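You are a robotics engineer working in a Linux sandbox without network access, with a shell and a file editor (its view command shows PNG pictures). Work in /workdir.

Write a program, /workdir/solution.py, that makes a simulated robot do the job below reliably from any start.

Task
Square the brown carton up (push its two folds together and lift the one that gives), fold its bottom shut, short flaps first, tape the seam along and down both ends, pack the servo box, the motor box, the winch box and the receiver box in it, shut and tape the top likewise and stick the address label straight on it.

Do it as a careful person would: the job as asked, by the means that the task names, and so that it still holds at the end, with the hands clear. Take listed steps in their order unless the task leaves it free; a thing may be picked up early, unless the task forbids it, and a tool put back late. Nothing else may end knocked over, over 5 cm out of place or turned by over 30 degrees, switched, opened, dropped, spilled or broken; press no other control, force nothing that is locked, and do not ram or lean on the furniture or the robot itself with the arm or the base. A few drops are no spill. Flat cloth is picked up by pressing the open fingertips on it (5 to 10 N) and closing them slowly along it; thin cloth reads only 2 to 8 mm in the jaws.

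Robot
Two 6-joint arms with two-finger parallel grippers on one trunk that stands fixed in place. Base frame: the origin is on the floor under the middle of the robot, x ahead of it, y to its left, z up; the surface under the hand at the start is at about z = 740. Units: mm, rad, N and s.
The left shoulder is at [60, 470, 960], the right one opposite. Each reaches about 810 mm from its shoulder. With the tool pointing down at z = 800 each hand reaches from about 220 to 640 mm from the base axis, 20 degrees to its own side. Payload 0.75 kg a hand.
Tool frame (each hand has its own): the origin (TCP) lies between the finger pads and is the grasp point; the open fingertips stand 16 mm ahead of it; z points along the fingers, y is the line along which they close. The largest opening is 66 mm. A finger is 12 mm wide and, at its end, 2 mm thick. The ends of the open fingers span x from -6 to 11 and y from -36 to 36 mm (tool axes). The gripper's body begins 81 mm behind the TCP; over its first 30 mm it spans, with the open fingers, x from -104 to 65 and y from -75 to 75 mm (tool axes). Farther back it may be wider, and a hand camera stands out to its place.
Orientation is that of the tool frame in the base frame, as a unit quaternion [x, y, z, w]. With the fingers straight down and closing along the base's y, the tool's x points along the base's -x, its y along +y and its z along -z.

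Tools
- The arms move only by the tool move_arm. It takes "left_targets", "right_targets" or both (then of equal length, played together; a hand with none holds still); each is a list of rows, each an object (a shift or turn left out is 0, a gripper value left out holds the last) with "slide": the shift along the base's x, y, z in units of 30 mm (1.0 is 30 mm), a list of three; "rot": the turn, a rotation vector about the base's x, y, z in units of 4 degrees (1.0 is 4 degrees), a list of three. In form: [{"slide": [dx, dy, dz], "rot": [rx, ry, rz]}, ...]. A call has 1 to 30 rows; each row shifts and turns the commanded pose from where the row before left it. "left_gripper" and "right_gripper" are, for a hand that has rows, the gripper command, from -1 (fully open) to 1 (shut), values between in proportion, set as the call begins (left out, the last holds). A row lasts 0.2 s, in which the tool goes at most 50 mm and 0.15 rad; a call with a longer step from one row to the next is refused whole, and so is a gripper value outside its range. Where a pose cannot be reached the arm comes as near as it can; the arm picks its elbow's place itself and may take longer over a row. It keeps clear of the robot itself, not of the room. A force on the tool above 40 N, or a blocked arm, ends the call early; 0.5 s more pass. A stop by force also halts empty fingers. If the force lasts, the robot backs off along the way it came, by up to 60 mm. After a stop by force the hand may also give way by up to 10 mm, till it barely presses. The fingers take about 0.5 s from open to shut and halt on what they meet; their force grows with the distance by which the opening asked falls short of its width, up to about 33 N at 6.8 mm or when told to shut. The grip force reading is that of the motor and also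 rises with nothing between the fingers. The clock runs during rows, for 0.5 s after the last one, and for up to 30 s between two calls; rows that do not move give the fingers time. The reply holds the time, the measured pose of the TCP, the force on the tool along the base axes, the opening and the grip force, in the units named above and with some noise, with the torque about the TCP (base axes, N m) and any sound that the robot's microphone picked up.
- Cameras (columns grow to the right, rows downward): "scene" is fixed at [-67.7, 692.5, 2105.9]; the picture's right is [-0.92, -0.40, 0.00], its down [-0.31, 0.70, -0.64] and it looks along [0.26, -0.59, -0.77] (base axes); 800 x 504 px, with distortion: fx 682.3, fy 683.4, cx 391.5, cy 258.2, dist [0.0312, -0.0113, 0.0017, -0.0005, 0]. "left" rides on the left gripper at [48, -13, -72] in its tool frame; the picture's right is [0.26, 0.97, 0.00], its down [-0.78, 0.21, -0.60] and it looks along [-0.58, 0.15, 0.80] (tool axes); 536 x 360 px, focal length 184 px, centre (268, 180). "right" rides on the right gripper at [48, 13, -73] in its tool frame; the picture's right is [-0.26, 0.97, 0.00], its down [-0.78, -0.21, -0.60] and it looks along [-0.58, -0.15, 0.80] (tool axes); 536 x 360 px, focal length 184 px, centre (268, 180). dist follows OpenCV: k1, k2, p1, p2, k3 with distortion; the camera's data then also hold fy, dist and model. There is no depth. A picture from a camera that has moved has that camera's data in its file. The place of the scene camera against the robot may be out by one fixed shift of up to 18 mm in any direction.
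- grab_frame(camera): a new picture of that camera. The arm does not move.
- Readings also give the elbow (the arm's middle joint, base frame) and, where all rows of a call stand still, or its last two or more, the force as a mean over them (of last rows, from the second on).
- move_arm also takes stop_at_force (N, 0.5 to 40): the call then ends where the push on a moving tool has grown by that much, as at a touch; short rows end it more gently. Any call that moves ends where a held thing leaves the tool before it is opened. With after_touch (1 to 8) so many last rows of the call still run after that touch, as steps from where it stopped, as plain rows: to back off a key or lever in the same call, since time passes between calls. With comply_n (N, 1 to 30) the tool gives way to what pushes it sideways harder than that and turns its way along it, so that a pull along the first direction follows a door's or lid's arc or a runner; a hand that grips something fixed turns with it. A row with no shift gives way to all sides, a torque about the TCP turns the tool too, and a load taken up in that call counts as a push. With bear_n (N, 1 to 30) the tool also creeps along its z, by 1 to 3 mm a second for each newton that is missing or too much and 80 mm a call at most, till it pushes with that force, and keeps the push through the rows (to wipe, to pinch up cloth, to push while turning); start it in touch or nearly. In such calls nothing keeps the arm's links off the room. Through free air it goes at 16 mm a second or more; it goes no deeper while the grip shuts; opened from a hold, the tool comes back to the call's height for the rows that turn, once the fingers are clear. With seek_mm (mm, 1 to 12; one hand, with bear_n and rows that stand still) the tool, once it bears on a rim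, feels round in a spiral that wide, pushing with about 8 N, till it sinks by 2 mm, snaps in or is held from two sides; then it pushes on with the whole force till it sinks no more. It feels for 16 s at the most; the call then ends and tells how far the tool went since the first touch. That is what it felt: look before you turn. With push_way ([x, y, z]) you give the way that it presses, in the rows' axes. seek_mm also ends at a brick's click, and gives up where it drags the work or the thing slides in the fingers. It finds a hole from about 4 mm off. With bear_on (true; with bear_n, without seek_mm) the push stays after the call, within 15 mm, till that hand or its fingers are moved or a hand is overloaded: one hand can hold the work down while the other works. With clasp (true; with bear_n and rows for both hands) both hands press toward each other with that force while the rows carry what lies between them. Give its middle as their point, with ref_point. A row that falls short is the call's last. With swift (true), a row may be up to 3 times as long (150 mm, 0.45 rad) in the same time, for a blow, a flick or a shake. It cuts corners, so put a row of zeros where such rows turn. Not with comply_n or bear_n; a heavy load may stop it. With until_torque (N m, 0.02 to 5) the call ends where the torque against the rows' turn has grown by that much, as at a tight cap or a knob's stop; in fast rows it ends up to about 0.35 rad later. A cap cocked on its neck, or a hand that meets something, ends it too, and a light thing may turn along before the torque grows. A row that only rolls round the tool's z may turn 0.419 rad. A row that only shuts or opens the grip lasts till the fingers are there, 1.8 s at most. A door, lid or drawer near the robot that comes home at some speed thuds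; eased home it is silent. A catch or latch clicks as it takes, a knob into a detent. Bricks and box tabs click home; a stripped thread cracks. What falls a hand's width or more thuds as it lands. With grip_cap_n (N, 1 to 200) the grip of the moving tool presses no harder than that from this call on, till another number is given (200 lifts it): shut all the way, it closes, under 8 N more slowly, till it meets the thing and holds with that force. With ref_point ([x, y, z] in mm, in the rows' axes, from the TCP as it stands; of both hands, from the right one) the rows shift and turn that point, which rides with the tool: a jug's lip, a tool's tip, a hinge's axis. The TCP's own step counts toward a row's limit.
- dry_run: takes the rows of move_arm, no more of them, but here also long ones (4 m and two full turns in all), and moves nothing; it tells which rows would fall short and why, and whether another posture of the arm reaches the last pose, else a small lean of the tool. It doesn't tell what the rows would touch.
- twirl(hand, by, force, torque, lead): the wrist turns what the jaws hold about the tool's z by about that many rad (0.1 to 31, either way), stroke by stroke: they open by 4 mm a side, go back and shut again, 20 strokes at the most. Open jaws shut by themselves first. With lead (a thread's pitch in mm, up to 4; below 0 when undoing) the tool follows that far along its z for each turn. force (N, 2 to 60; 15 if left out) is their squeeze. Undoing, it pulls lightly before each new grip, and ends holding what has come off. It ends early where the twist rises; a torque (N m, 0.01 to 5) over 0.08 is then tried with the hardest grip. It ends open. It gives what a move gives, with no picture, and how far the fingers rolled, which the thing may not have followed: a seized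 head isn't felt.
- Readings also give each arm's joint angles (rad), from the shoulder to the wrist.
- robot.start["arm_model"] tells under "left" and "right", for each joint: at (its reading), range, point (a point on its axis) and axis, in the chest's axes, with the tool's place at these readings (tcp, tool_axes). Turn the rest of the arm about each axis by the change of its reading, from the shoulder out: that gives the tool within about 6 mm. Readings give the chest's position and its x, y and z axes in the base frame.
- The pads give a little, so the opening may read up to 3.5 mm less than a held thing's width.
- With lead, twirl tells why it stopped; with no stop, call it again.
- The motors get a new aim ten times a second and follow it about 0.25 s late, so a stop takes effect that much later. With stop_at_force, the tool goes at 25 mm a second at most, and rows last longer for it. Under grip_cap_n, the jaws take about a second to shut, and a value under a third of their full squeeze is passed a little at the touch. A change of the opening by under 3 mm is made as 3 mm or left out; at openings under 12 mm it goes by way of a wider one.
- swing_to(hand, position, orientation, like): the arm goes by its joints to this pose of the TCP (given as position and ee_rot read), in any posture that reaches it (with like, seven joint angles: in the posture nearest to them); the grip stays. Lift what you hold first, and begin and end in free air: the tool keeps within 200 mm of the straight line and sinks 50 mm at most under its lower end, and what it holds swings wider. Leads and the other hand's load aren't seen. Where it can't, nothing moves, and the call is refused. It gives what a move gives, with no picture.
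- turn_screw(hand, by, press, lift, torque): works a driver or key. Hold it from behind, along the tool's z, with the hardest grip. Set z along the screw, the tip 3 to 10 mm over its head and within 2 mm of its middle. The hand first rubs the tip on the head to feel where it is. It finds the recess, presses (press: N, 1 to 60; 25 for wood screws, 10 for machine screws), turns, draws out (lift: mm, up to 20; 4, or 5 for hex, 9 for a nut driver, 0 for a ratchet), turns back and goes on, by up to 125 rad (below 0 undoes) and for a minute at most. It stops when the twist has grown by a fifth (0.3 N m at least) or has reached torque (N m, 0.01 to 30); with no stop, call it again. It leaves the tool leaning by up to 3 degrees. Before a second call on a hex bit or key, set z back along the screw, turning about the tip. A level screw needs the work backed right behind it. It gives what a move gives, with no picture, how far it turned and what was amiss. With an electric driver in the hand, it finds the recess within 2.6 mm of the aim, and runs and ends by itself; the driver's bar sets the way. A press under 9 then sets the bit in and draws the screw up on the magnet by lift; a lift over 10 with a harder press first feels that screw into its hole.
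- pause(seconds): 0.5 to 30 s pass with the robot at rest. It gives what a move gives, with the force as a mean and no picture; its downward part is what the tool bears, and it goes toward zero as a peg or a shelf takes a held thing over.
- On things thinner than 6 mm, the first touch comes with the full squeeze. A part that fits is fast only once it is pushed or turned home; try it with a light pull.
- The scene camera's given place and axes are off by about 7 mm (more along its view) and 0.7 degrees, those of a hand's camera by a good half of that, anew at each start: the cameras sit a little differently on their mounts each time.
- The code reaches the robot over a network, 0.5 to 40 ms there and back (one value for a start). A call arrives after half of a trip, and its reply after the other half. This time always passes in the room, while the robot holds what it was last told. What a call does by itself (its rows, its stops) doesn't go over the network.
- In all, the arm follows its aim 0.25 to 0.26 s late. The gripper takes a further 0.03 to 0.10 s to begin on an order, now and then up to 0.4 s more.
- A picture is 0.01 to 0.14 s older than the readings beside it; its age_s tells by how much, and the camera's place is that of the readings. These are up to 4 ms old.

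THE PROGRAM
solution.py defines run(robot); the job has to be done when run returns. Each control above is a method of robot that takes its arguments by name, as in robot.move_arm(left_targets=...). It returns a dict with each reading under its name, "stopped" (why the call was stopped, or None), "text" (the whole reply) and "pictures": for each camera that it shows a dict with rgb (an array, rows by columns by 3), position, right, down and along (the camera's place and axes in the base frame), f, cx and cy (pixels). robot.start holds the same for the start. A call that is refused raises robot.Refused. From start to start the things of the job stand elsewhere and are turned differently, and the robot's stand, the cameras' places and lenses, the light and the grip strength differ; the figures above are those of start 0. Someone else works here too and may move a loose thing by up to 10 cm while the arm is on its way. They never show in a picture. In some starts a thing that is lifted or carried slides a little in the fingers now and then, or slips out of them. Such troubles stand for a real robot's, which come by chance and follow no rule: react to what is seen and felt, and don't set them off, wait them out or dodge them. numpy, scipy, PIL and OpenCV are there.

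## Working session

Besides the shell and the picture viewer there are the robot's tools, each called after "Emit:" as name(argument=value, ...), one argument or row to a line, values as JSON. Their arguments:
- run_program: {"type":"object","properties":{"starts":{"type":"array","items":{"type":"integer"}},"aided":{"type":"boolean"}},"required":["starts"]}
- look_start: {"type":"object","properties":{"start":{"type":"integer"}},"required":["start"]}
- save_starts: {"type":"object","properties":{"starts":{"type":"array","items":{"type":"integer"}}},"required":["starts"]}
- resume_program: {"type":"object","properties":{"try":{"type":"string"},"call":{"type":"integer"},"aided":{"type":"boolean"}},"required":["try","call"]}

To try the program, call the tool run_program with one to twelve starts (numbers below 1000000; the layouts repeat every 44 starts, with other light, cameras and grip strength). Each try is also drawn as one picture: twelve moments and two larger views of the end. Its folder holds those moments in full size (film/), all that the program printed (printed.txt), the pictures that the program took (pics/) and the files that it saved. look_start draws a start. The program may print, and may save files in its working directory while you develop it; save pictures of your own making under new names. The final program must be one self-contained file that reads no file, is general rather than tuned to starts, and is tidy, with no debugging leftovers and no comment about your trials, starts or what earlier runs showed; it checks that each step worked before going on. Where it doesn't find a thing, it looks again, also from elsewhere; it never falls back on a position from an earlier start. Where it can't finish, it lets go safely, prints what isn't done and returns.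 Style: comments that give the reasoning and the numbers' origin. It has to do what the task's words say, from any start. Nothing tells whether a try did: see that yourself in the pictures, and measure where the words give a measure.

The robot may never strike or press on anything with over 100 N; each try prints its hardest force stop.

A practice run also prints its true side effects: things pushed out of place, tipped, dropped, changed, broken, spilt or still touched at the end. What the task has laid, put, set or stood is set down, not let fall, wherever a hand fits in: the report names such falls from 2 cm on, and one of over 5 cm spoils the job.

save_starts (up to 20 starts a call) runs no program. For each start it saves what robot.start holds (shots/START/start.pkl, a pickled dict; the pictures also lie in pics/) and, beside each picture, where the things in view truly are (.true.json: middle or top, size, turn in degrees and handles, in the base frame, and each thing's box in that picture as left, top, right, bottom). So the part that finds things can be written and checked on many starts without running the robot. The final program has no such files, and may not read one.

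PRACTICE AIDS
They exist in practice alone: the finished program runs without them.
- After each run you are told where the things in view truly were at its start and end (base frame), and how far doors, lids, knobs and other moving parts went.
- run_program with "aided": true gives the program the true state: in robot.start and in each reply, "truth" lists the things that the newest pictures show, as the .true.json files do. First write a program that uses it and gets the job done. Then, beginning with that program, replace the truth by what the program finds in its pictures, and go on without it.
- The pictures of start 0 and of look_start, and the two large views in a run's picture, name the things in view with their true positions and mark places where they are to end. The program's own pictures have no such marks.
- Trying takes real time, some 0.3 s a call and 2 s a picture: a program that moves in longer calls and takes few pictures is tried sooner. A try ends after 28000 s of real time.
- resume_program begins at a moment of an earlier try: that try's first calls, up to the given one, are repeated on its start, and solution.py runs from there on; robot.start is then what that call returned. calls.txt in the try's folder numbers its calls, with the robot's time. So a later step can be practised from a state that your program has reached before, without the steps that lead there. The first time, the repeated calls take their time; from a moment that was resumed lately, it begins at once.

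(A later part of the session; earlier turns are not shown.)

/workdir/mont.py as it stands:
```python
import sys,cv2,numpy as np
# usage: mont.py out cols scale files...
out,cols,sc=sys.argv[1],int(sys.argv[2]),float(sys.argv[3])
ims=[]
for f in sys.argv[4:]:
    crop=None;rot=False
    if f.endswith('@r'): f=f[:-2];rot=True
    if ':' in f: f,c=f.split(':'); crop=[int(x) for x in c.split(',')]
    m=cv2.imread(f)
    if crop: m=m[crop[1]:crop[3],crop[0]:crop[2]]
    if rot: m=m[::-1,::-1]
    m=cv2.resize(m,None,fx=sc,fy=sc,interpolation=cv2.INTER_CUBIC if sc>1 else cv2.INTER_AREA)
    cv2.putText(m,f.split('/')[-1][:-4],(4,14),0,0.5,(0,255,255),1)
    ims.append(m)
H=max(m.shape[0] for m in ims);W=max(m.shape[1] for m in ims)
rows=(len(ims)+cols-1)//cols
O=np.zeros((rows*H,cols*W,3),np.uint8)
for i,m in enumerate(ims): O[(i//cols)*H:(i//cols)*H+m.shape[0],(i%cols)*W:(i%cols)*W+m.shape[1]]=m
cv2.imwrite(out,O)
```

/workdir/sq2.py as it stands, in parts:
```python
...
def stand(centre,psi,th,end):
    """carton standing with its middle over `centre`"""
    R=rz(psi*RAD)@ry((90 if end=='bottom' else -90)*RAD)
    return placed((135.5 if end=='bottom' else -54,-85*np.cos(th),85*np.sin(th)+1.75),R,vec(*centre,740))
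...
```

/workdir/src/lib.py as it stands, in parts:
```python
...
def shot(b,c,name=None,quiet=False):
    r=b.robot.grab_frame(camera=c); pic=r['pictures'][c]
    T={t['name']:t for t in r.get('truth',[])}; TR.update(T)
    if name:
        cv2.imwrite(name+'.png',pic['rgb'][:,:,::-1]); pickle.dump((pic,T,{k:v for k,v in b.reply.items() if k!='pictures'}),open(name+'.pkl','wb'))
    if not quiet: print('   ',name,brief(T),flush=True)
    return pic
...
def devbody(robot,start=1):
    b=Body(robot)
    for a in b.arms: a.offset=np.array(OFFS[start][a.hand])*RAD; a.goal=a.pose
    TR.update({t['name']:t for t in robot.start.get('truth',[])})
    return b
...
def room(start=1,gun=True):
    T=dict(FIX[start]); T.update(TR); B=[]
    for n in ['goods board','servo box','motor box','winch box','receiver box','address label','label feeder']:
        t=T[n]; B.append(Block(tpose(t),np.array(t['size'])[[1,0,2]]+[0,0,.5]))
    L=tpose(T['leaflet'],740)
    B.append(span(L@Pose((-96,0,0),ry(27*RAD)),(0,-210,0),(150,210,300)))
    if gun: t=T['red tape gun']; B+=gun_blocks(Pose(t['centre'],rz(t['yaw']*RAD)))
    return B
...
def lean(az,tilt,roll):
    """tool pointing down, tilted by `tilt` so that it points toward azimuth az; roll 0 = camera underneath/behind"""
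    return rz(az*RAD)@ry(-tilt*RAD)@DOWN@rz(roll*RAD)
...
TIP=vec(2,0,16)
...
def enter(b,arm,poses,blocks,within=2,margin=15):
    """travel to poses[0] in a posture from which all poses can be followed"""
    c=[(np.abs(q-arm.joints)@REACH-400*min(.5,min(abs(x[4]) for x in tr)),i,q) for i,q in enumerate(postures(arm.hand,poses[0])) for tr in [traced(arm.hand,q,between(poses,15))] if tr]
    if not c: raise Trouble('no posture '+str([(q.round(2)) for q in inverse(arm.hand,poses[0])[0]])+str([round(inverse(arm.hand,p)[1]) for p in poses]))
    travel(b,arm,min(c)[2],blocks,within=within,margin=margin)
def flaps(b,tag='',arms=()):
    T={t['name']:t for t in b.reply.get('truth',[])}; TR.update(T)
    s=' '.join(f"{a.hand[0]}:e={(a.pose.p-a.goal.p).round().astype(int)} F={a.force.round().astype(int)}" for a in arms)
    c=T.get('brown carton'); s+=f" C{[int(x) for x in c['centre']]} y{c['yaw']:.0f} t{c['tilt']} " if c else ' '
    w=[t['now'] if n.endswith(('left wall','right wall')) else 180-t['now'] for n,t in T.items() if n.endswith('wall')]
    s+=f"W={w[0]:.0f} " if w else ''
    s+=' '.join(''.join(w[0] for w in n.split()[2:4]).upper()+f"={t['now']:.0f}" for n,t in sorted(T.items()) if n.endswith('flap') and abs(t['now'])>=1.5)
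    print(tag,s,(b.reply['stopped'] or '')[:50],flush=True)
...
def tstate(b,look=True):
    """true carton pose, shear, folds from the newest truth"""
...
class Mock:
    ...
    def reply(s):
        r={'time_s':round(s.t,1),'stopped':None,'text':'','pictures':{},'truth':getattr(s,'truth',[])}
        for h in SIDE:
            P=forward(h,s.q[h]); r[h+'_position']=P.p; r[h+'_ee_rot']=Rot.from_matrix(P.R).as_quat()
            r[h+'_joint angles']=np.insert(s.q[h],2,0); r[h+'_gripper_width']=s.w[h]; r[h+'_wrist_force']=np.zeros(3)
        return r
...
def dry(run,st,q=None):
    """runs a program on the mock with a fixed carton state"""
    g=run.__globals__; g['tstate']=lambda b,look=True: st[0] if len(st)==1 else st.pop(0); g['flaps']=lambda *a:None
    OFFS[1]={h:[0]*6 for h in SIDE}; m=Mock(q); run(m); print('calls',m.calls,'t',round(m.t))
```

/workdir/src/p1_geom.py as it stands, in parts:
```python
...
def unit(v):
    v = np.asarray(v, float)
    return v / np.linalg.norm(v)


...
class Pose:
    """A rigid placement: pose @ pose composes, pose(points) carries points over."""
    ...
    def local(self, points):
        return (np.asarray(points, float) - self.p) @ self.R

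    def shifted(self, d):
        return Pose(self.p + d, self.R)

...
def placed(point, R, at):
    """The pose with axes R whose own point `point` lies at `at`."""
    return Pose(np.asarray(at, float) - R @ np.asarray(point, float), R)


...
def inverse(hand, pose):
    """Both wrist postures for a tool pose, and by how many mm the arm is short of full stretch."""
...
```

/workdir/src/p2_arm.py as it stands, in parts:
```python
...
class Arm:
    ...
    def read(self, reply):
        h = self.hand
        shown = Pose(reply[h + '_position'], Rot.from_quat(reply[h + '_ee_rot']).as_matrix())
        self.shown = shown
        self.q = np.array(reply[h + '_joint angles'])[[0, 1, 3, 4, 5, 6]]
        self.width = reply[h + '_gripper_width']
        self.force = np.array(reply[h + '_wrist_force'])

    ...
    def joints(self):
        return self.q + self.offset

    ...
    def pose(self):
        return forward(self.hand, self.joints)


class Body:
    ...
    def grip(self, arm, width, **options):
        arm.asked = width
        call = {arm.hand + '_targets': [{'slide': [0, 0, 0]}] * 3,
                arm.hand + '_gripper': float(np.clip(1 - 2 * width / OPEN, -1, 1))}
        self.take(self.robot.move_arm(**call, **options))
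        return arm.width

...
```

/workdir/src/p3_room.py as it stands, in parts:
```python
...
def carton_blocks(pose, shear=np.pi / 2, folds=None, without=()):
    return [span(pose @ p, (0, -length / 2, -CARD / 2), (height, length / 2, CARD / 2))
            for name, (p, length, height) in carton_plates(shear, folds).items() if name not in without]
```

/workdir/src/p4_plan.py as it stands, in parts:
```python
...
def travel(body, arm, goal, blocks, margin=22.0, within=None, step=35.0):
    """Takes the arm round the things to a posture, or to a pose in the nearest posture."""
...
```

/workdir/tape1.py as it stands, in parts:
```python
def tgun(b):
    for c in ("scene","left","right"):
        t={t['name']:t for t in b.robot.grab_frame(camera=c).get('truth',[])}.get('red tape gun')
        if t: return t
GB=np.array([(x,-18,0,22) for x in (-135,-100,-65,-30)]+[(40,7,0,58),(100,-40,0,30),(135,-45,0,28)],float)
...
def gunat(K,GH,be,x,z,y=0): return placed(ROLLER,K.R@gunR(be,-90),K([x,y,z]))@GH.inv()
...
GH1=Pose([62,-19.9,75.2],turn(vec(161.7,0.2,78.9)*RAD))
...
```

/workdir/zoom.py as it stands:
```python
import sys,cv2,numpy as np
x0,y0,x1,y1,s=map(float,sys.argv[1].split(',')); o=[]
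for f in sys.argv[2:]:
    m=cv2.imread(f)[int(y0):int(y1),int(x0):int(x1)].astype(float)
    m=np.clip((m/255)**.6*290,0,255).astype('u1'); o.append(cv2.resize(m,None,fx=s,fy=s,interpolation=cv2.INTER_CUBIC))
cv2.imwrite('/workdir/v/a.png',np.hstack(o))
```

View /workdir/v/a.png

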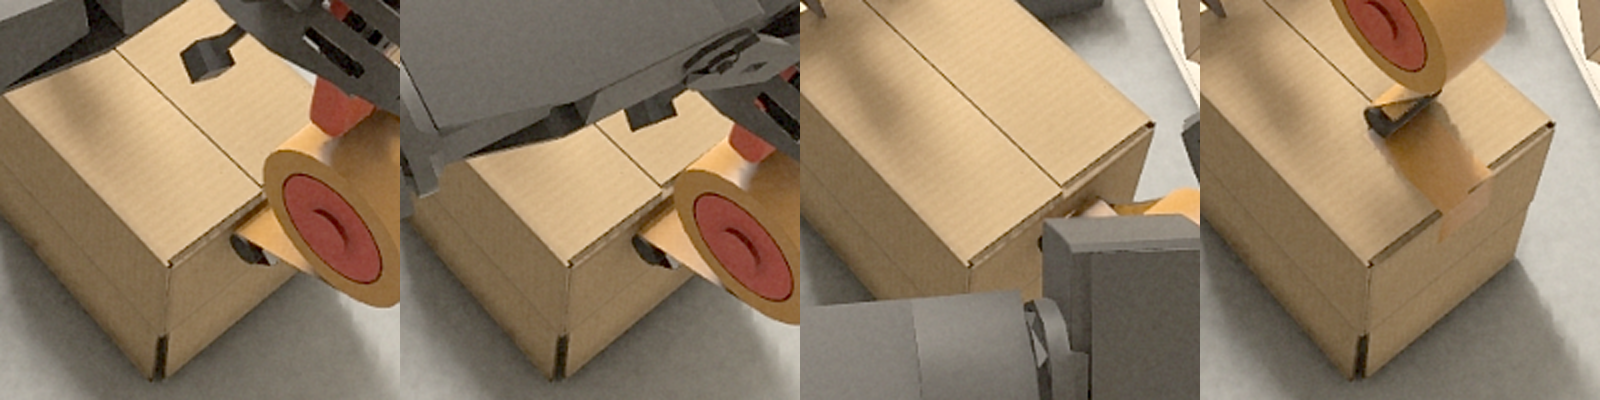

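```bash
cd /workdir; python - <<'E'
import cv2,numpy as np
o=[]
for f in ('039_start1/t4','042_start1/u0','042_start1/u1','042_start1/t4'):
    m=cv2.imread(f'runs/{f}.png')[255:355,430:530].astype(float)
    g=m.mean(2,keepdims=True)+1; c=np.clip(128+(m/g-(m/g).mean((0,1)))*700,0,255)
    m=np.clip((m/255)**.6*330-20,0,255)
    o.append(cv2.resize(np.vstack([m,c]).astype('u1'),None,fx=3.6,fy=3.6,interpolation=cv2.INTER_CUBIC))
cv2.imwrite('v/a.png',np.hstack(o))
E
```

```text
(no output)
```

View /workdir/v/a.png

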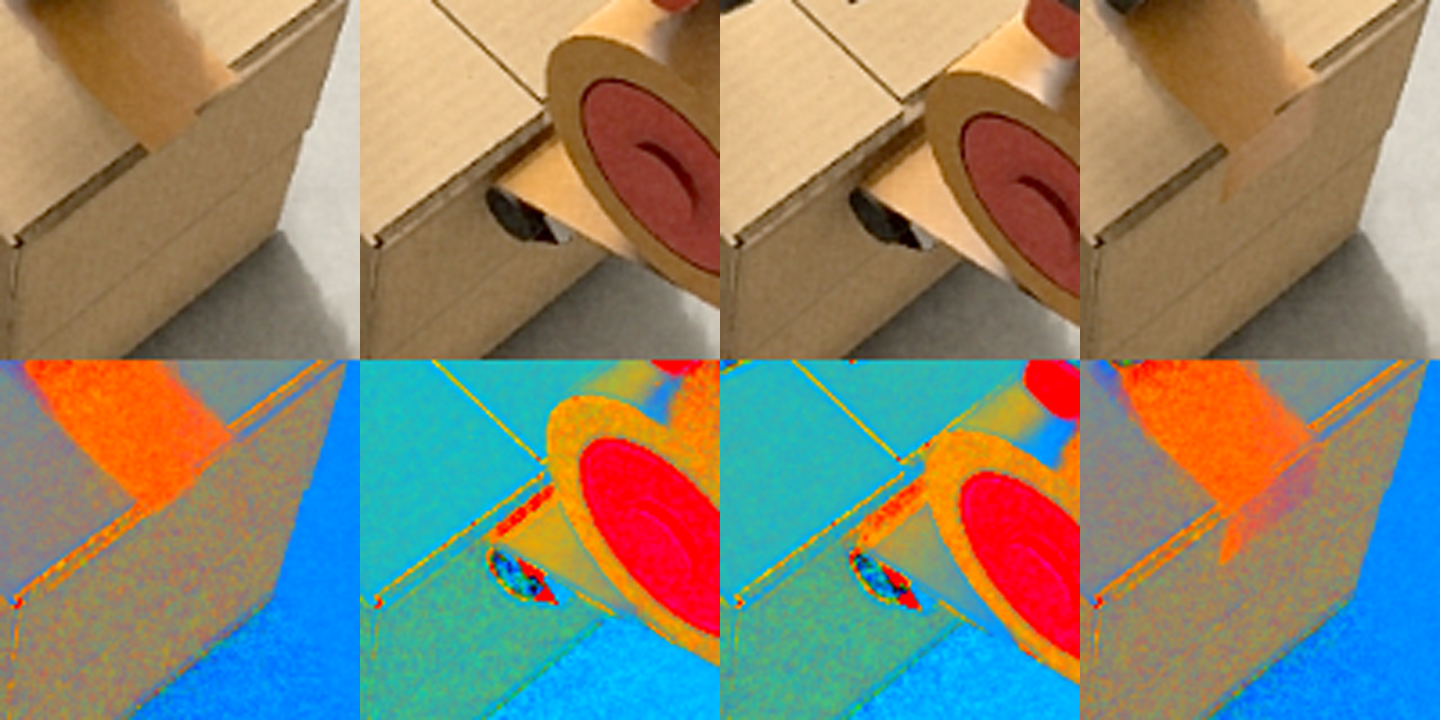

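```bash
cd /workdir; tail -1 runs/042_start1/calls.txt; cat >> tape1.py <<'E'
def gunfit(b):
    t=tgun(b); P=b.right.pose; c=P.local(t['centre']); h=P.local(t['handles'][0]); d=c-h
    piv=np.arctan2(d[2],d[0]); R=DOWN.T@rz(np.pi).T@np.eye(3); R=(DOWN@rz(np.pi)).T@ry(piv)
    GH=Pose((c+h)/2-R@vec(-46.5,-8.35,0),R); print('pivot',round(piv/RAD,1),'grip',GH.local([0,0,0]),'dy',round(d[1],1))
    b.right.load=np.column_stack([GH(GB[:,:3]),GB[:,3]]); return GH
def rollsay(b,K,tag):
    t=tgun(b); c=K.local(t['centre']); h=K.local(t['handles'][0]); d=c-h; L=np.hypot(d[0],d[2])
    gx=unit(ry(np.arctan2(16.7,93))@d); gy=np.cross(-Y,gx)
    print(tag,'roller',c+141.5*gx-50.5*gy,'beta',round(np.arctan2(-gx[2],gx[0])/RAD),'e',K.R.T@(b.right.pose.p-b.right.goal.p),flush=True)
E
cat > solution.py <<'E'
import sys; sys.path.insert(0,'/workdir/src')
from lib import *
for f in ('close1','sq2','tape1'): exec(open(f'/workdir/{f}.py').read())
def run(robot):
    b=devbody(robot); L,Rt=b.left,b.right
    st=tstate(b); K=rim(st,'bottom'); rollsay(b,K,'start'); RM=room(gun=False)+carton_blocks(*st)
    b.go(Rt,Rt.pose.shifted(Z*70),step=8); shot(b,'scene','a0',True)
    b.go(L,L.pose.shifted(Z*60),step=8); flaps(b,'left off'); 
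    travel(b,L,Pose(K([-300,190,10]),lean(-100,55,180)),RM); shot(b,'left','a1',True)
    P=Pose(K([40,0,290]),K.R@lean(90,60,0)); b.go(Rt,P,step=20); gunfit(b)
    for t in (90,108): b.go(Rt,Pose(K([40,0,270]),K.R@lean(90,t,0)),step=15,rest=3); GH=gunfit(b)
    g=lambda *a: gunat(K,GH,*a)
    b.go(Rt,g(70,30,60),g(70,30,25),within=2,step=15); GH=gunfit(b); b.go(Rt,g(70,30,25),within=2); rollsay(b,K,'above')
    b.go(Rt,g(70,30,4),step=4,press=[Rt]); b.go(Rt,g(55,-100,4),step=6,press=[Rt]); flaps(b,'top'); rollsay(b,K,'top')
    b.go(Rt,g(52,-122,4),g(50,-128,-5),g(50,-122,-20),step=4,press=[Rt]); flaps(b,'edge'); rollsay(b,K,'edge'); shot(b,'left','a2',True)
    b.go(Rt,g(50,-120,-65),step=4,press=[Rt]); flaps(b,'down'); rollsay(b,K,'down')
    b.go(Rt,g(66,-126,-65),step=4,press=[Rt]); flaps(b,'cut')
    b.go(Rt,g(60,-160,-60),g(60,-160,40),step=10); shot(b,'left','a3',True); shot(b,'scene','a4',True)
E
cat > k3.py <<'E'
import sys; sys.path.insert(0,'/workdir'); 
import solution as S; from solution import *
C=stand((387,-163),24,90*RAD,'bottom'); st=(C,1.57,{(w,'bottom'):1.57 for w in WALLS}); K=rim(st,'bottom')
q=lambda h,P:min(inverse(h,P)[0],key=lambda q:abs(q[3]))
R=(DOWN@rz(np.pi)).T@ry(16*RAD); G=placed((-95,-18.5,0),R,(0,0,0))
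def tg(b): P=b.right.pose@G; return dict(centre=P.p,handles=[P([-93,-16.7,0])])
S.tgun=tg; S.shot=lambda b,*a:print(b.right.joints.round(2),inverse('right',b.right.pose)[1])
dry(run,[st],{'right':q('right',gunat(K,GH1,70,20,14)),'left':q('left',placed(TIP,lean(-65,35,0),K([-97,0,8])))})
E
python k3.py
```

```text
208 270.3 s grab_frame
start roller [  16.7 -135.2   60.7] beta 68 e [0. 0. 0.]
[ 1.1  0.2  0.8 -0.6  1.7  0.3] 28.580218470636396
[ 1.1  0.2  0.8 -0.6  1.7  0.3] 28.580218470636396
pivot 16.0 grip [-95.  -18.5   0. ] dy -16.7
pivot 16.0 grip [-95.  -18.5   0. ] dy -16.7
pivot 16.0 grip [-95.  -18.5  -0. ] dy -16.7
pivot 16.0 grip [-95.  -18.5   0. ] dy -16.7
above roller [30.  0. 25.] beta 70 e [-0.  0. -0.]
top roller [-100.    0.    4.] beta 55 e [ 0.  0. -0.]
edge roller [-122.   -0.  -20.] beta 50 e [-0. -0. -0.]
[ 1.5  0.5  1.2 -1.4  1.2  0.9] 80.85981153023101
down roller [-120.   -0.  -65.] beta 50 e [-0. -0. -0.]
[ 1.5  0.5  1.  -1.3  1.3  0.8] 49.9410868590038
[ 1.5  0.5  1.  -1.3  1.3  0.8] 49.9410868590038
calls 15 t 42
```

Emit:
resume_program(
  try="042_start1",
  call=208,
  aided=true,
)

```text
start 1: the program ran to its end; ended at 315 s after 34 calls; force stops 0; side effects: post gun is still touched; picture: runs/043_start1/film.png
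truly, at the start (base frame, mm): brown carton middle [395.0, -148.0, 742.0], turned -90.0 degrees; servo box middle [289.0, 159.0, 765.0], turned -96.0 degrees; brown carton inside top [350.0, -148.0, 828.0], turned -90.0 degrees; motor box middle [279.0, 59.0, 769.0], turned -96.0 degrees; winch box middle [382.0, 149.0, 767.0], turned -96.0 degrees; receiver box middle [372.0, 50.0, 761.0], turned -96.0 degrees; address label middle [519.0, 82.0, 815.0], turned -90.0 degrees; goods board middle [331.0, 104.0, 744.0], turned -96.0 degrees; brown carton back wall middle [395.0, -318.0, 752.0], turned to 178.0 degrees (shut 90.0, open 0.0); brown carton back bottom flap middle [301.0, -318.0, 752.0], turned to 0.0 degrees (shut 90.0, open 0.0); brown carton left wall middle [395.0, -113.0, 749.0], turned to 2.0 degrees (shut 90.0, open 0.0); brown carton front bottom flap middle [301.0, -148.0, 742.0], turned to 0.0 degrees (shut 90.0, open 0.0); brown carton left bottom flap middle [305.0, -113.0, 749.0], turned to 0.0 degrees (shut 90.0, open 0.0); brown carton right wall middle [395.0, -353.0, 745.0], turned to 2.0 degrees (shut 90.0, open 0.0); brown carton right bottom flap middle [305.0, -353.0, 745.0], turned to -0.0 degrees (shut 90.0, open 0.0); brown carton back top flap middle [489.0, -318.0, 752.0], turned to 0.0 degrees (shut 90.0, open 0.0)
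truly, at the end (base frame, mm): brown carton middle [303.0, -197.0, 876.0], turned -66.0 degrees; servo box middle [272.0, 185.0, 765.0], turned -93.0 degrees; brown carton inside top [383.0, -163.0, 921.0], turned -66.0 degrees; motor box middle [267.0, 86.0, 769.0], turned -93.0 degrees; winch box middle [366.0, 180.0, 767.0], turned -93.0 degrees; receiver box middle [363.0, 90.0, 761.0], turned -94.0 degrees; address label middle [519.0, 82.0, 815.0], turned -90.0 degrees; red tape gun middle [303.0, 14.0, 1109.0], turned -70.0 degrees; label feeder middle [545.0, 82.0, 777.0], turned -90.0 degrees; goods board middle [316.0, 133.0, 744.0], turned -93.0 degrees; brown carton left wall middle [334.0, -49.0, 876.0], turned to 91.2 degrees (shut 90.0, open 0.0); brown carton left bottom flap middle [352.0, -89.0, 923.0], turned to 90.0 degrees (shut 90.0, open 0.0); brown carton left top flap middle [336.0, -53.0, 787.0], turned to 6.0 degrees (shut 90.0, open 0.0); brown carton back wall middle [461.0, -125.0, 876.0], turned to 88.8 degrees (shut 90.0, open 0.0); brown carton back bottom flap middle [422.0, -142.0, 927.0], turned to 90.3 degrees (shut 90.0, open 0.0); brown carton back top flap middle [464.0, -124.0, 783.0], turned to -3.7 degrees (shut 90.0, open 0.0)
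truly, parts that move: brown carton back wall turns from 90 (shut) to 0 (open) degrees: 178 at the start, 88.8 to 178 on the way, 88.8 at the end; brown carton back bottom flap turns from 90 (shut) to 0 (open) degrees: 0 at the start, 0 to 90.3 on the way, 90.3 at the end; brown carton left wall turns from 90 (shut) to 0 (open) degrees: 2 at the start, 2 to 91.2 on the way, 91.2 at the end; brown carton front bottom flap turns from 90 (shut) to 0 (open) degrees: 0 at the start, 0 to 90.3 on the way, 90.2 at the end; brown carton left bottom flap turns from 90 (shut) to 0 (open) degrees: 0 at the start, 0 to 90 on the way, 90 at the end; brown carton right wall turns from 90 (shut) to 0 (open) degrees: 2 at the start, 2 to 91.2 on the way, 91.2 at the end; brown carton right bottom flap turns from 90 (shut) to 0 (open) degrees: -0 at the start, -0 to 90 on the way, 90 at the end; brown carton back top flap turns from 90 (shut) to 0 (open) degrees: 0 at the start, -3.7 to 0 on the way, -3.7 at the end
   >> taken
start roller [46.8 11.5 15. ] beta 63 e [0. 0. 0.]
   >> heard: rip
left off  C[305, -197, 876] y-66 t90 W=91 BB=90 BT=-2 FB=90 LB=90 LT=6 RB=90 
   >> heard: snap
pivot 56.0 grip [-102.1  -19.4   -0.1] dy -16.7
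pivot 34.4 grip [-100.8  -19.4    2.8] dy -17.1
pivot 17.1 grip [-98.8 -19.8   5.1] dy -16.4
pivot 17.3 grip [-100.   -20.4    6.7] dy -17.2
above roller [31.5  0.6 25.2] beta 70 e [0.7 0.3 0. ]
   >> heard: rip
   >> heard: rip, rip, rip
   >> heard: rip
top  C[304, -197, 876] y-66 t90 W=91 BB=90 FB=90 LB=90 LT=6 
top roller [-90.    2.9  13.5] beta 52 e [-1.2 -1.6  2.3]
   >> heard: rip, rip
edge  C[304, -197, 876] y-66 t90 W=91 BB=90 FB=90 LB=90 LT=6 
edge roller [-87.9   5.7  14.2] beta 39 e [-1.2 -3.6  3.9]
   >> heard: rip, rip
down  C[304, -197, 876] y-66 t90 W=91 BB=90 FB=90 LB=90 LT=6 
down roller [-50.6   2.3  15. ] beta 26 e [ 0.7 -3.6  8. ]
   >> heard: rip
cut  C[304, -197, 876] y-66 t90 W=91 BB=90 FB=90 LB=90 LT=6 
   >> heard: rip, rip
```

```bash
cd /workdir; python mont.py v/a.png 3 1.0 runs/043_start1/a0.png:250,80,650,400 runs/043_start1/a4.png:250,80,650,400 runs/043_start1/film/11*:50,0,586,360 runs/043_start1/a[123].png
```

```text
[ WARN:0@0.028] global loadsave.cpp:275 findDecoder imread_('runs/043_start1/film/11*'): can't open/read file: check file path/integrity
Traceback (most recent call last):
  File "/workdir/mont.py", line 10, in <module>
    if crop: m=m[crop[1]:crop[3],crop[0]:crop[2]]
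               ~^^^^^^^^^^^^^^^^^^^^^^^^^^^^^^^^^
TypeError: 'NoneType' object is not subscriptable
```

View /workdir/v/a.png

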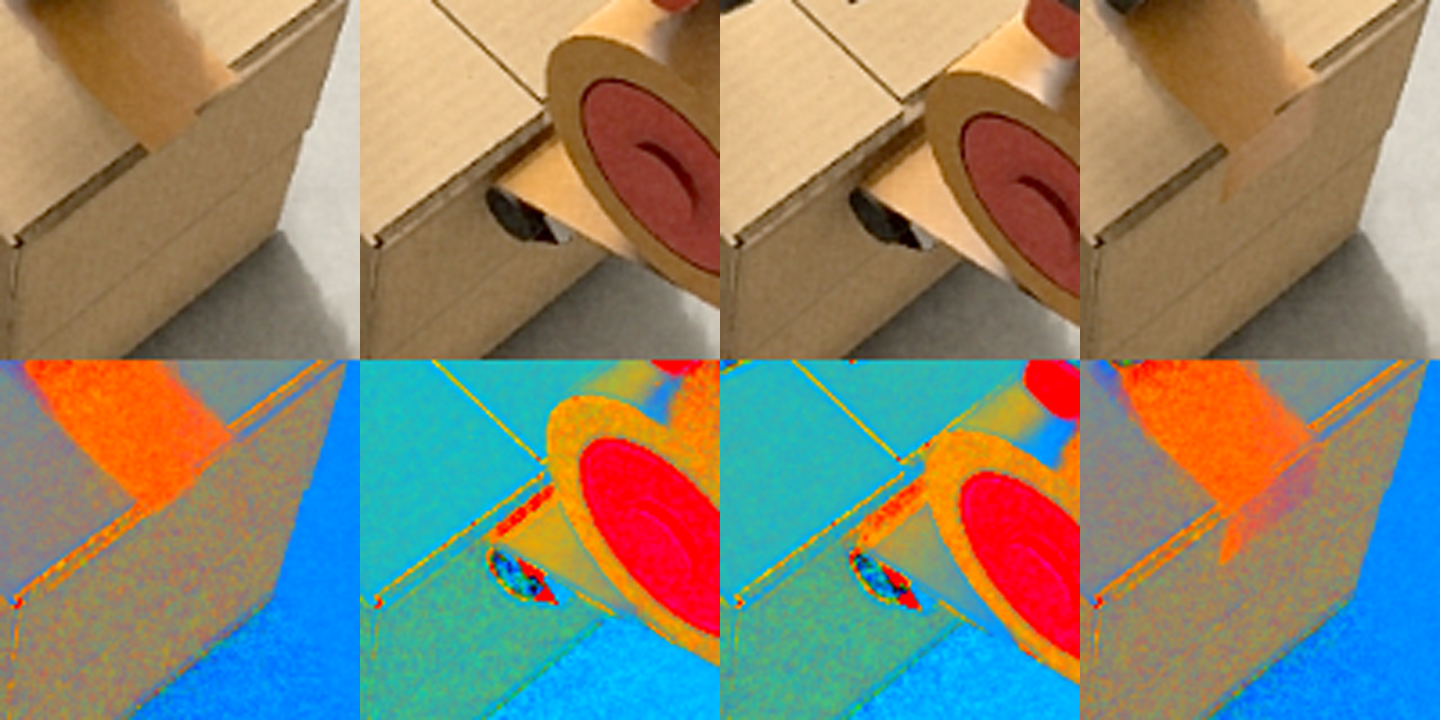

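```bash
cd /workdir; python mont.py v/a.png 3 1.0 runs/043_start1/a0.png:250,80,650,400 runs/043_start1/a4.png:250,80,650,400 $(ls runs/043_start1/film/11*):50,0,586,360 runs/043_start1/a[123].png; tail -34 runs/043_start1/calls.txt | tr '\n' ';'
```

```text
209 270.3 s grab_frame;210 270.4 s grab_frame;211 270.4 s grab_frame;212 270.4 s grab_frame;213 272.8 s move_arm;214 272.8 s grab_frame;215 275.0 s move_arm;216 280.3 s move_arm;217 280.4 s grab_frame;218 281.9 s move_arm;219 281.9 s grab_frame;220 284.2 s move_arm;221 284.3 s grab_frame;222 286.2 s move_arm;223 286.2 s grab_frame;224 288.8 s move_arm;225 289.5 s move_arm;226 290.2 s move_arm;227 290.2 s grab_frame;228 290.9 s move_arm;229 291.0 s grab_frame;230 292.7 s move_arm;231 299.2 s move_arm;232 300.1 s move_arm;233 300.2 s grab_frame;234 304.5 s move_arm;235 304.5 s grab_frame;236 304.6 s grab_frame;237 307.5 s move_arm;238 307.5 s grab_frame;239 311.2 s move_arm;240 315.2 s move_arm;241 315.2 s grab_frame;242 315.2 s grab_frame;
```

View /workdir/v/a.png

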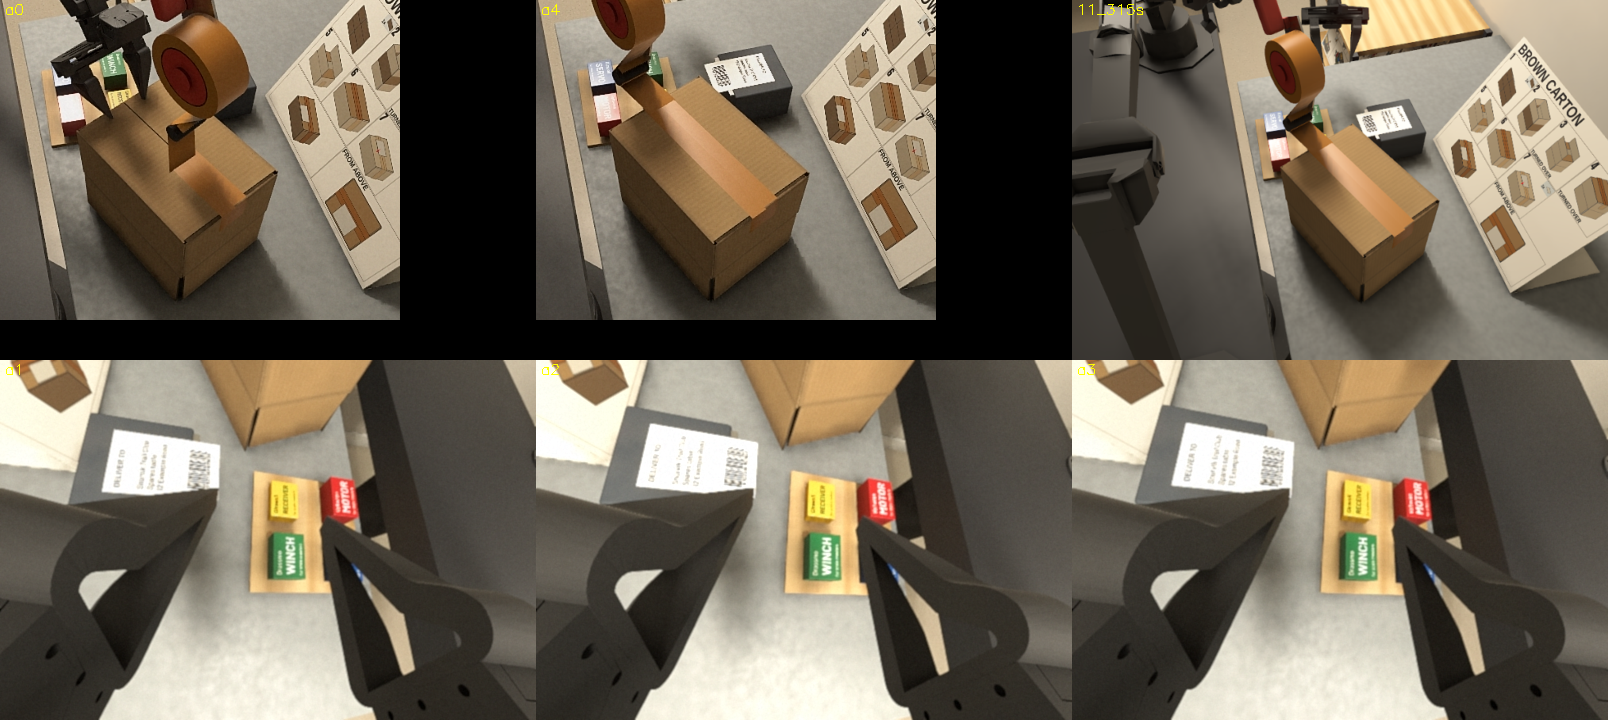

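```bash
cd /workdir
cat >> tape1.py <<'E'
def fetch2(b,G,blocks,gx=-45,piv=0):
    Rt=b.right; P=Pose(G([gx,-18.5,-2]),G.R@ry(-piv*RAD)@DOWN@rz(np.pi))
    b.grip(Rt,44); travel(b,Rt,P.shifted(Z*60),blocks,within=3); b.go(Rt,P,within=2,step=10)
    print('w',b.grip(Rt,0)); b.go(Rt,P.shifted(Z*30),step=6); b.go(Rt,P.shifted(Z*120),step=15)
    return gunfit(b)
E
cat > solution.py <<'E'
import sys; sys.path.insert(0,'/workdir/src')
from lib import *
for f in ('close1','sq2','tape1'): exec(open(f'/workdir/{f}.py').read())
def run(robot):
    b=devbody(robot); L,Rt=b.left,b.right
    st=tstate(b); K=rim(st,'bottom'); RM=room(gun=False)+carton_blocks(*st)
    GH=fetch2(b,Pose([467,-516,769],rz(4*RAD)),RM)
    g=lambda *a: gunat(K,GH,*a)
    enter(b,Rt,[g(130,165,-65),g(130,135,-65),g(130,130,14),g(95,60,14)],RM); GH=gunfit(b)
    for i,(be,x) in enumerate(((130,128),(130,118),(130,100))):
        b.go(Rt,g(be,150,-65),step=15,within=2); rollsay(b,K,'free')
        b.go(Rt,g(be,x,-65),step=5,press=[Rt]); rollsay(b,K,f'{be} {x} w={Rt.width}')
        b.go(Rt,g(be,x,-15),step=4,press=[Rt]); rip='heard' in b.reply['text']; rollsay(b,K,'up')
        if rip: break
        if i<2: b.go(Rt,g(be,150,-15),step=15)
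    b.go(Rt,g(be,124,8),g(110,118,12),g(97,100,7),step=4,press=[Rt]); rollsay(b,K,'over')
    b.go(Rt,g(95,10,7),step=6,press=[Rt]); flaps(b,'top',[Rt]); rollsay(b,K,'top'); shot(b,'scene','t4',True); shot(b,'left','t5',True)
E
cat > k3.py <<'E'
import sys; sys.path.insert(0,'/workdir'); 
import solution as S; from solution import *
C=stand((387,-163),24,90*RAD,'bottom'); st=(C,1.57,{(w,'bottom'):1.57 for w in WALLS}); K=rim(st,'bottom')
q=lambda h,P:min(inverse(h,P)[0],key=lambda q:abs(q[3]))
R=(DOWN@rz(np.pi)).T@ry(0*RAD); G=placed((-45,-18.5,0),R,(0,0,0))
def tg(b): P=b.right.pose@G; return dict(centre=P.p,handles=[P([-93,-16.7,0])])
S.tgun=tg; S.shot=lambda b,*a:0; S.rollsay=lambda b,*a:print(b.right.joints.round(2),round(inverse('right',b.right.pose)[1]))
dry(run,[st],{'right':q('right',Pose(K([-20,-17,120]),DOWN)),'left':q('left',placed(TIP,lean(-65,35,0),K([-97,0,8])))})
E
python k3.py
```

```text
w 0.0
pivot -0.0 grip [-45.  -18.5   0. ] dy -16.7
pivot -0.0 grip [-45.  -18.5  -0. ] dy -16.7
[-0.2  0.2  2.4 -0.7 -1.1  1. ] 339
[-0.1  0.2  2.5 -0.6 -1.1  1. ] 350
[-0.1 -0.   2.4 -0.6 -1.   1.1] 341
[-0.2  0.2  2.4 -0.7 -1.1  1. ] 339
[-0.1  0.2  2.5 -0.5 -1.1  0.9] 355
[-0.1 -0.   2.5 -0.6 -0.9  1.1] 346
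[-0.2  0.2  2.4 -0.7 -1.1  1. ] 339
[ 0.   0.1  2.5 -0.5 -1.1  0.9] 363
[ 0.  -0.   2.5 -0.5 -0.9  1. ] 353
[ 0.4 -0.3  2.4 -0.1 -0.5  0.2] 336
[ 0.8 -0.3  2.4  0.7 -0.6 -0.5] 320
calls 21 t 50
```

Emit:
resume_program(
  try="038_start1",
  call=152,
  aided=true,
)

```text
start 1: the program crashed; ended at 209 s after 12 calls; force stops 0; side effects: post carton back bottom is still touched; post carton front bottom is still touched; post gun is still touched; picture: runs/044_start1/film.png
truly, at the start (base frame, mm): brown carton middle [395.0, -148.0, 742.0], turned -90.0 degrees; servo box middle [289.0, 159.0, 765.0], turned -96.0 degrees; brown carton inside top [350.0, -148.0, 828.0], turned -90.0 degrees; motor box middle [279.0, 59.0, 769.0], turned -96.0 degrees; winch box middle [382.0, 149.0, 767.0], turned -96.0 degrees; receiver box middle [372.0, 50.0, 761.0], turned -96.0 degrees; address label middle [519.0, 82.0, 815.0], turned -90.0 degrees; goods board middle [331.0, 104.0, 744.0], turned -96.0 degrees; brown carton back wall middle [395.0, -318.0, 752.0], turned to 178.0 degrees (shut 90.0, open 0.0); brown carton back bottom flap middle [301.0, -318.0, 752.0], turned to 0.0 degrees (shut 90.0, open 0.0); brown carton left wall middle [395.0, -113.0, 749.0], turned to 2.0 degrees (shut 90.0, open 0.0); brown carton front bottom flap middle [301.0, -148.0, 742.0], turned to 0.0 degrees (shut 90.0, open 0.0); brown carton left bottom flap middle [305.0, -113.0, 749.0], turned to 0.0 degrees (shut 90.0, open 0.0); brown carton right wall middle [395.0, -353.0, 745.0], turned to 2.0 degrees (shut 90.0, open 0.0); brown carton right bottom flap middle [305.0, -353.0, 745.0], turned to -0.0 degrees (shut 90.0, open 0.0); brown carton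 back top flap middle [489.0, -318.0, 752.0], turned to 0.0 degrees (shut 90.0, open 0.0)
truly, at the end (base frame, mm): brown carton middle [309.0, -199.0, 876.0], turned -66.0 degrees; servo box middle [272.0, 185.0, 765.0], turned -93.0 degrees; brown carton inside top [388.0, -163.0, 921.0], turned -66.0 degrees; motor box middle [267.0, 86.0, 769.0], turned -93.0 degrees; winch box middle [366.0, 180.0, 767.0], turned -93.0 degrees; receiver box middle [363.0, 90.0, 761.0], turned -94.0 degrees; address label middle [519.0, 82.0, 815.0], turned -90.0 degrees; brown carton left bottom flap middle [356.0, -89.0, 923.0], turned to 90.0 degrees (shut 90.0, open 0.0); red tape gun middle [467.0, -515.0, 886.0], turned 4.0 degrees; brown carton left wall middle [338.0, -50.0, 876.0], turned to 91.1 degrees (shut 90.0, open 0.0); brown carton front bottom flap middle [349.0, -181.0, 927.0], turned to 90.3 degrees (shut 90.0, open 0.0); brown carton back bottom flap middle [427.0, -142.0, 927.0], turned to 90.3 degrees (shut 90.0, open 0.0); brown carton back wall middle [466.0, -124.0, 876.0], turned to 88.9 degrees (shut 90.0, open 0.0); brown carton left top flap middle [340.0, -54.0, 787.0], turned to 5.9 degrees (shut 90.0, open 0.0); brown carton right bottom flap middle [419.0, -234.0, 923.0], turned to 90.0 degrees (shut 90.0, open 0.0); brown carton front top flap middle [308.0, -199.0, 783.0], turned to -1.7 degrees (shut 90.0, open 0.0)
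truly, parts that move: brown carton back wall turns from 90 (shut) to 0 (open) degrees: 178 at the start, 88.9 to 178 on the way, 88.9 at the end; brown carton back bottom flap turns from 90 (shut) to 0 (open) degrees: 0 at the start, 0 to 90.3 on the way, 90.3 at the end; brown carton left wall turns from 90 (shut) to 0 (open) degrees: 2 at the start, 2 to 91.1 on the way, 91.1 at the end; brown carton front bottom flap turns from 90 (shut) to 0 (open) degrees: 0 at the start, 0 to 90.3 on the way, 90.3 at the end; brown carton left bottom flap turns from 90 (shut) to 0 (open) degrees: 0 at the start, 0 to 90 on the way, 90 at the end; brown carton right wall turns from 90 (shut) to 0 (open) degrees: 2 at the start, 2 to 91.1 on the way, 91.1 at the end; brown carton right bottom flap turns from 90 (shut) to 0 (open) degrees: -0 at the start, -0 to 90 on the way, 90 at the end; brown carton back top flap turns from 90 (shut) to 0 (open) degrees: 0 at the start, -1.1 to 0 on the way, -0.4 at the end
   >> taken
w 21.8
pivot 0.2 grip [-43.8 -20.1   1.1] dy -17.4
Traceback (most recent call last):
  File "solution.py", line 9, in run
    enter(b,Rt,[g(130,165,-65),g(130,135,-65),g(130,130,14),g(95,60,14)],RM); GH=gunfit(b)
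    ~~~~~^^^^^^^^^^^^^^^^^^^^^^^^^^^^^^^^^^^^^^^^^^^^^^^^^^^^^^^^^^^^^^^^^^^
  File "/workdir/src/lib.py", line 140, in enter
    travel(b,arm,min(c)[2],blocks,within=within,margin=margin)
    ~~~~~~^^^^^^^^^^^^^^^^^^^^^^^^^^^^^^^^^^^^^^^^^^^^^^^^^^^^
  File "/workdir/src/p4_plan.py", line 112, in travel
    body.swing(arm, b)
    ~~~~~~~~~~^^^^^^^^
  File "/workdir/src/p2_arm.py", line 133, in swing
    self.take(self.robot.swing_to(hand=arm.hand, position=pose.p.tolist(),
              ~~~~~~~~~~~~~~~~~~~^^^^^^^^^^^^^^^^^^^^^^^^^^^^^^^^^^^^^^^^^
Refused: it found no way there; nothing moved
```

```bash
cd /workdir; python zoom.py 330,150,570,400,2.4 runs/044_start1/t4.png; tail -1 runs/044_start1/calls.txt
```

```text
163 209.0 s grab_frame[ WARN:0@0.011] global loadsave.cpp:275 findDecoder imread_('runs/044_start1/t4.png'): can't open/read file: check file path/integrity
Traceback (most recent call last):
  File "/workdir/zoom.py", line 4, in <module>
    m=cv2.imread(f)[int(y0):int(y1),int(x0):int(x1)].astype(float)
      ~~~~~~~~~~~~~^^^^^^^^^^^^^^^^^^^^^^^^^^^^^^^^^
TypeError: 'NoneType' object is not subscriptable
```

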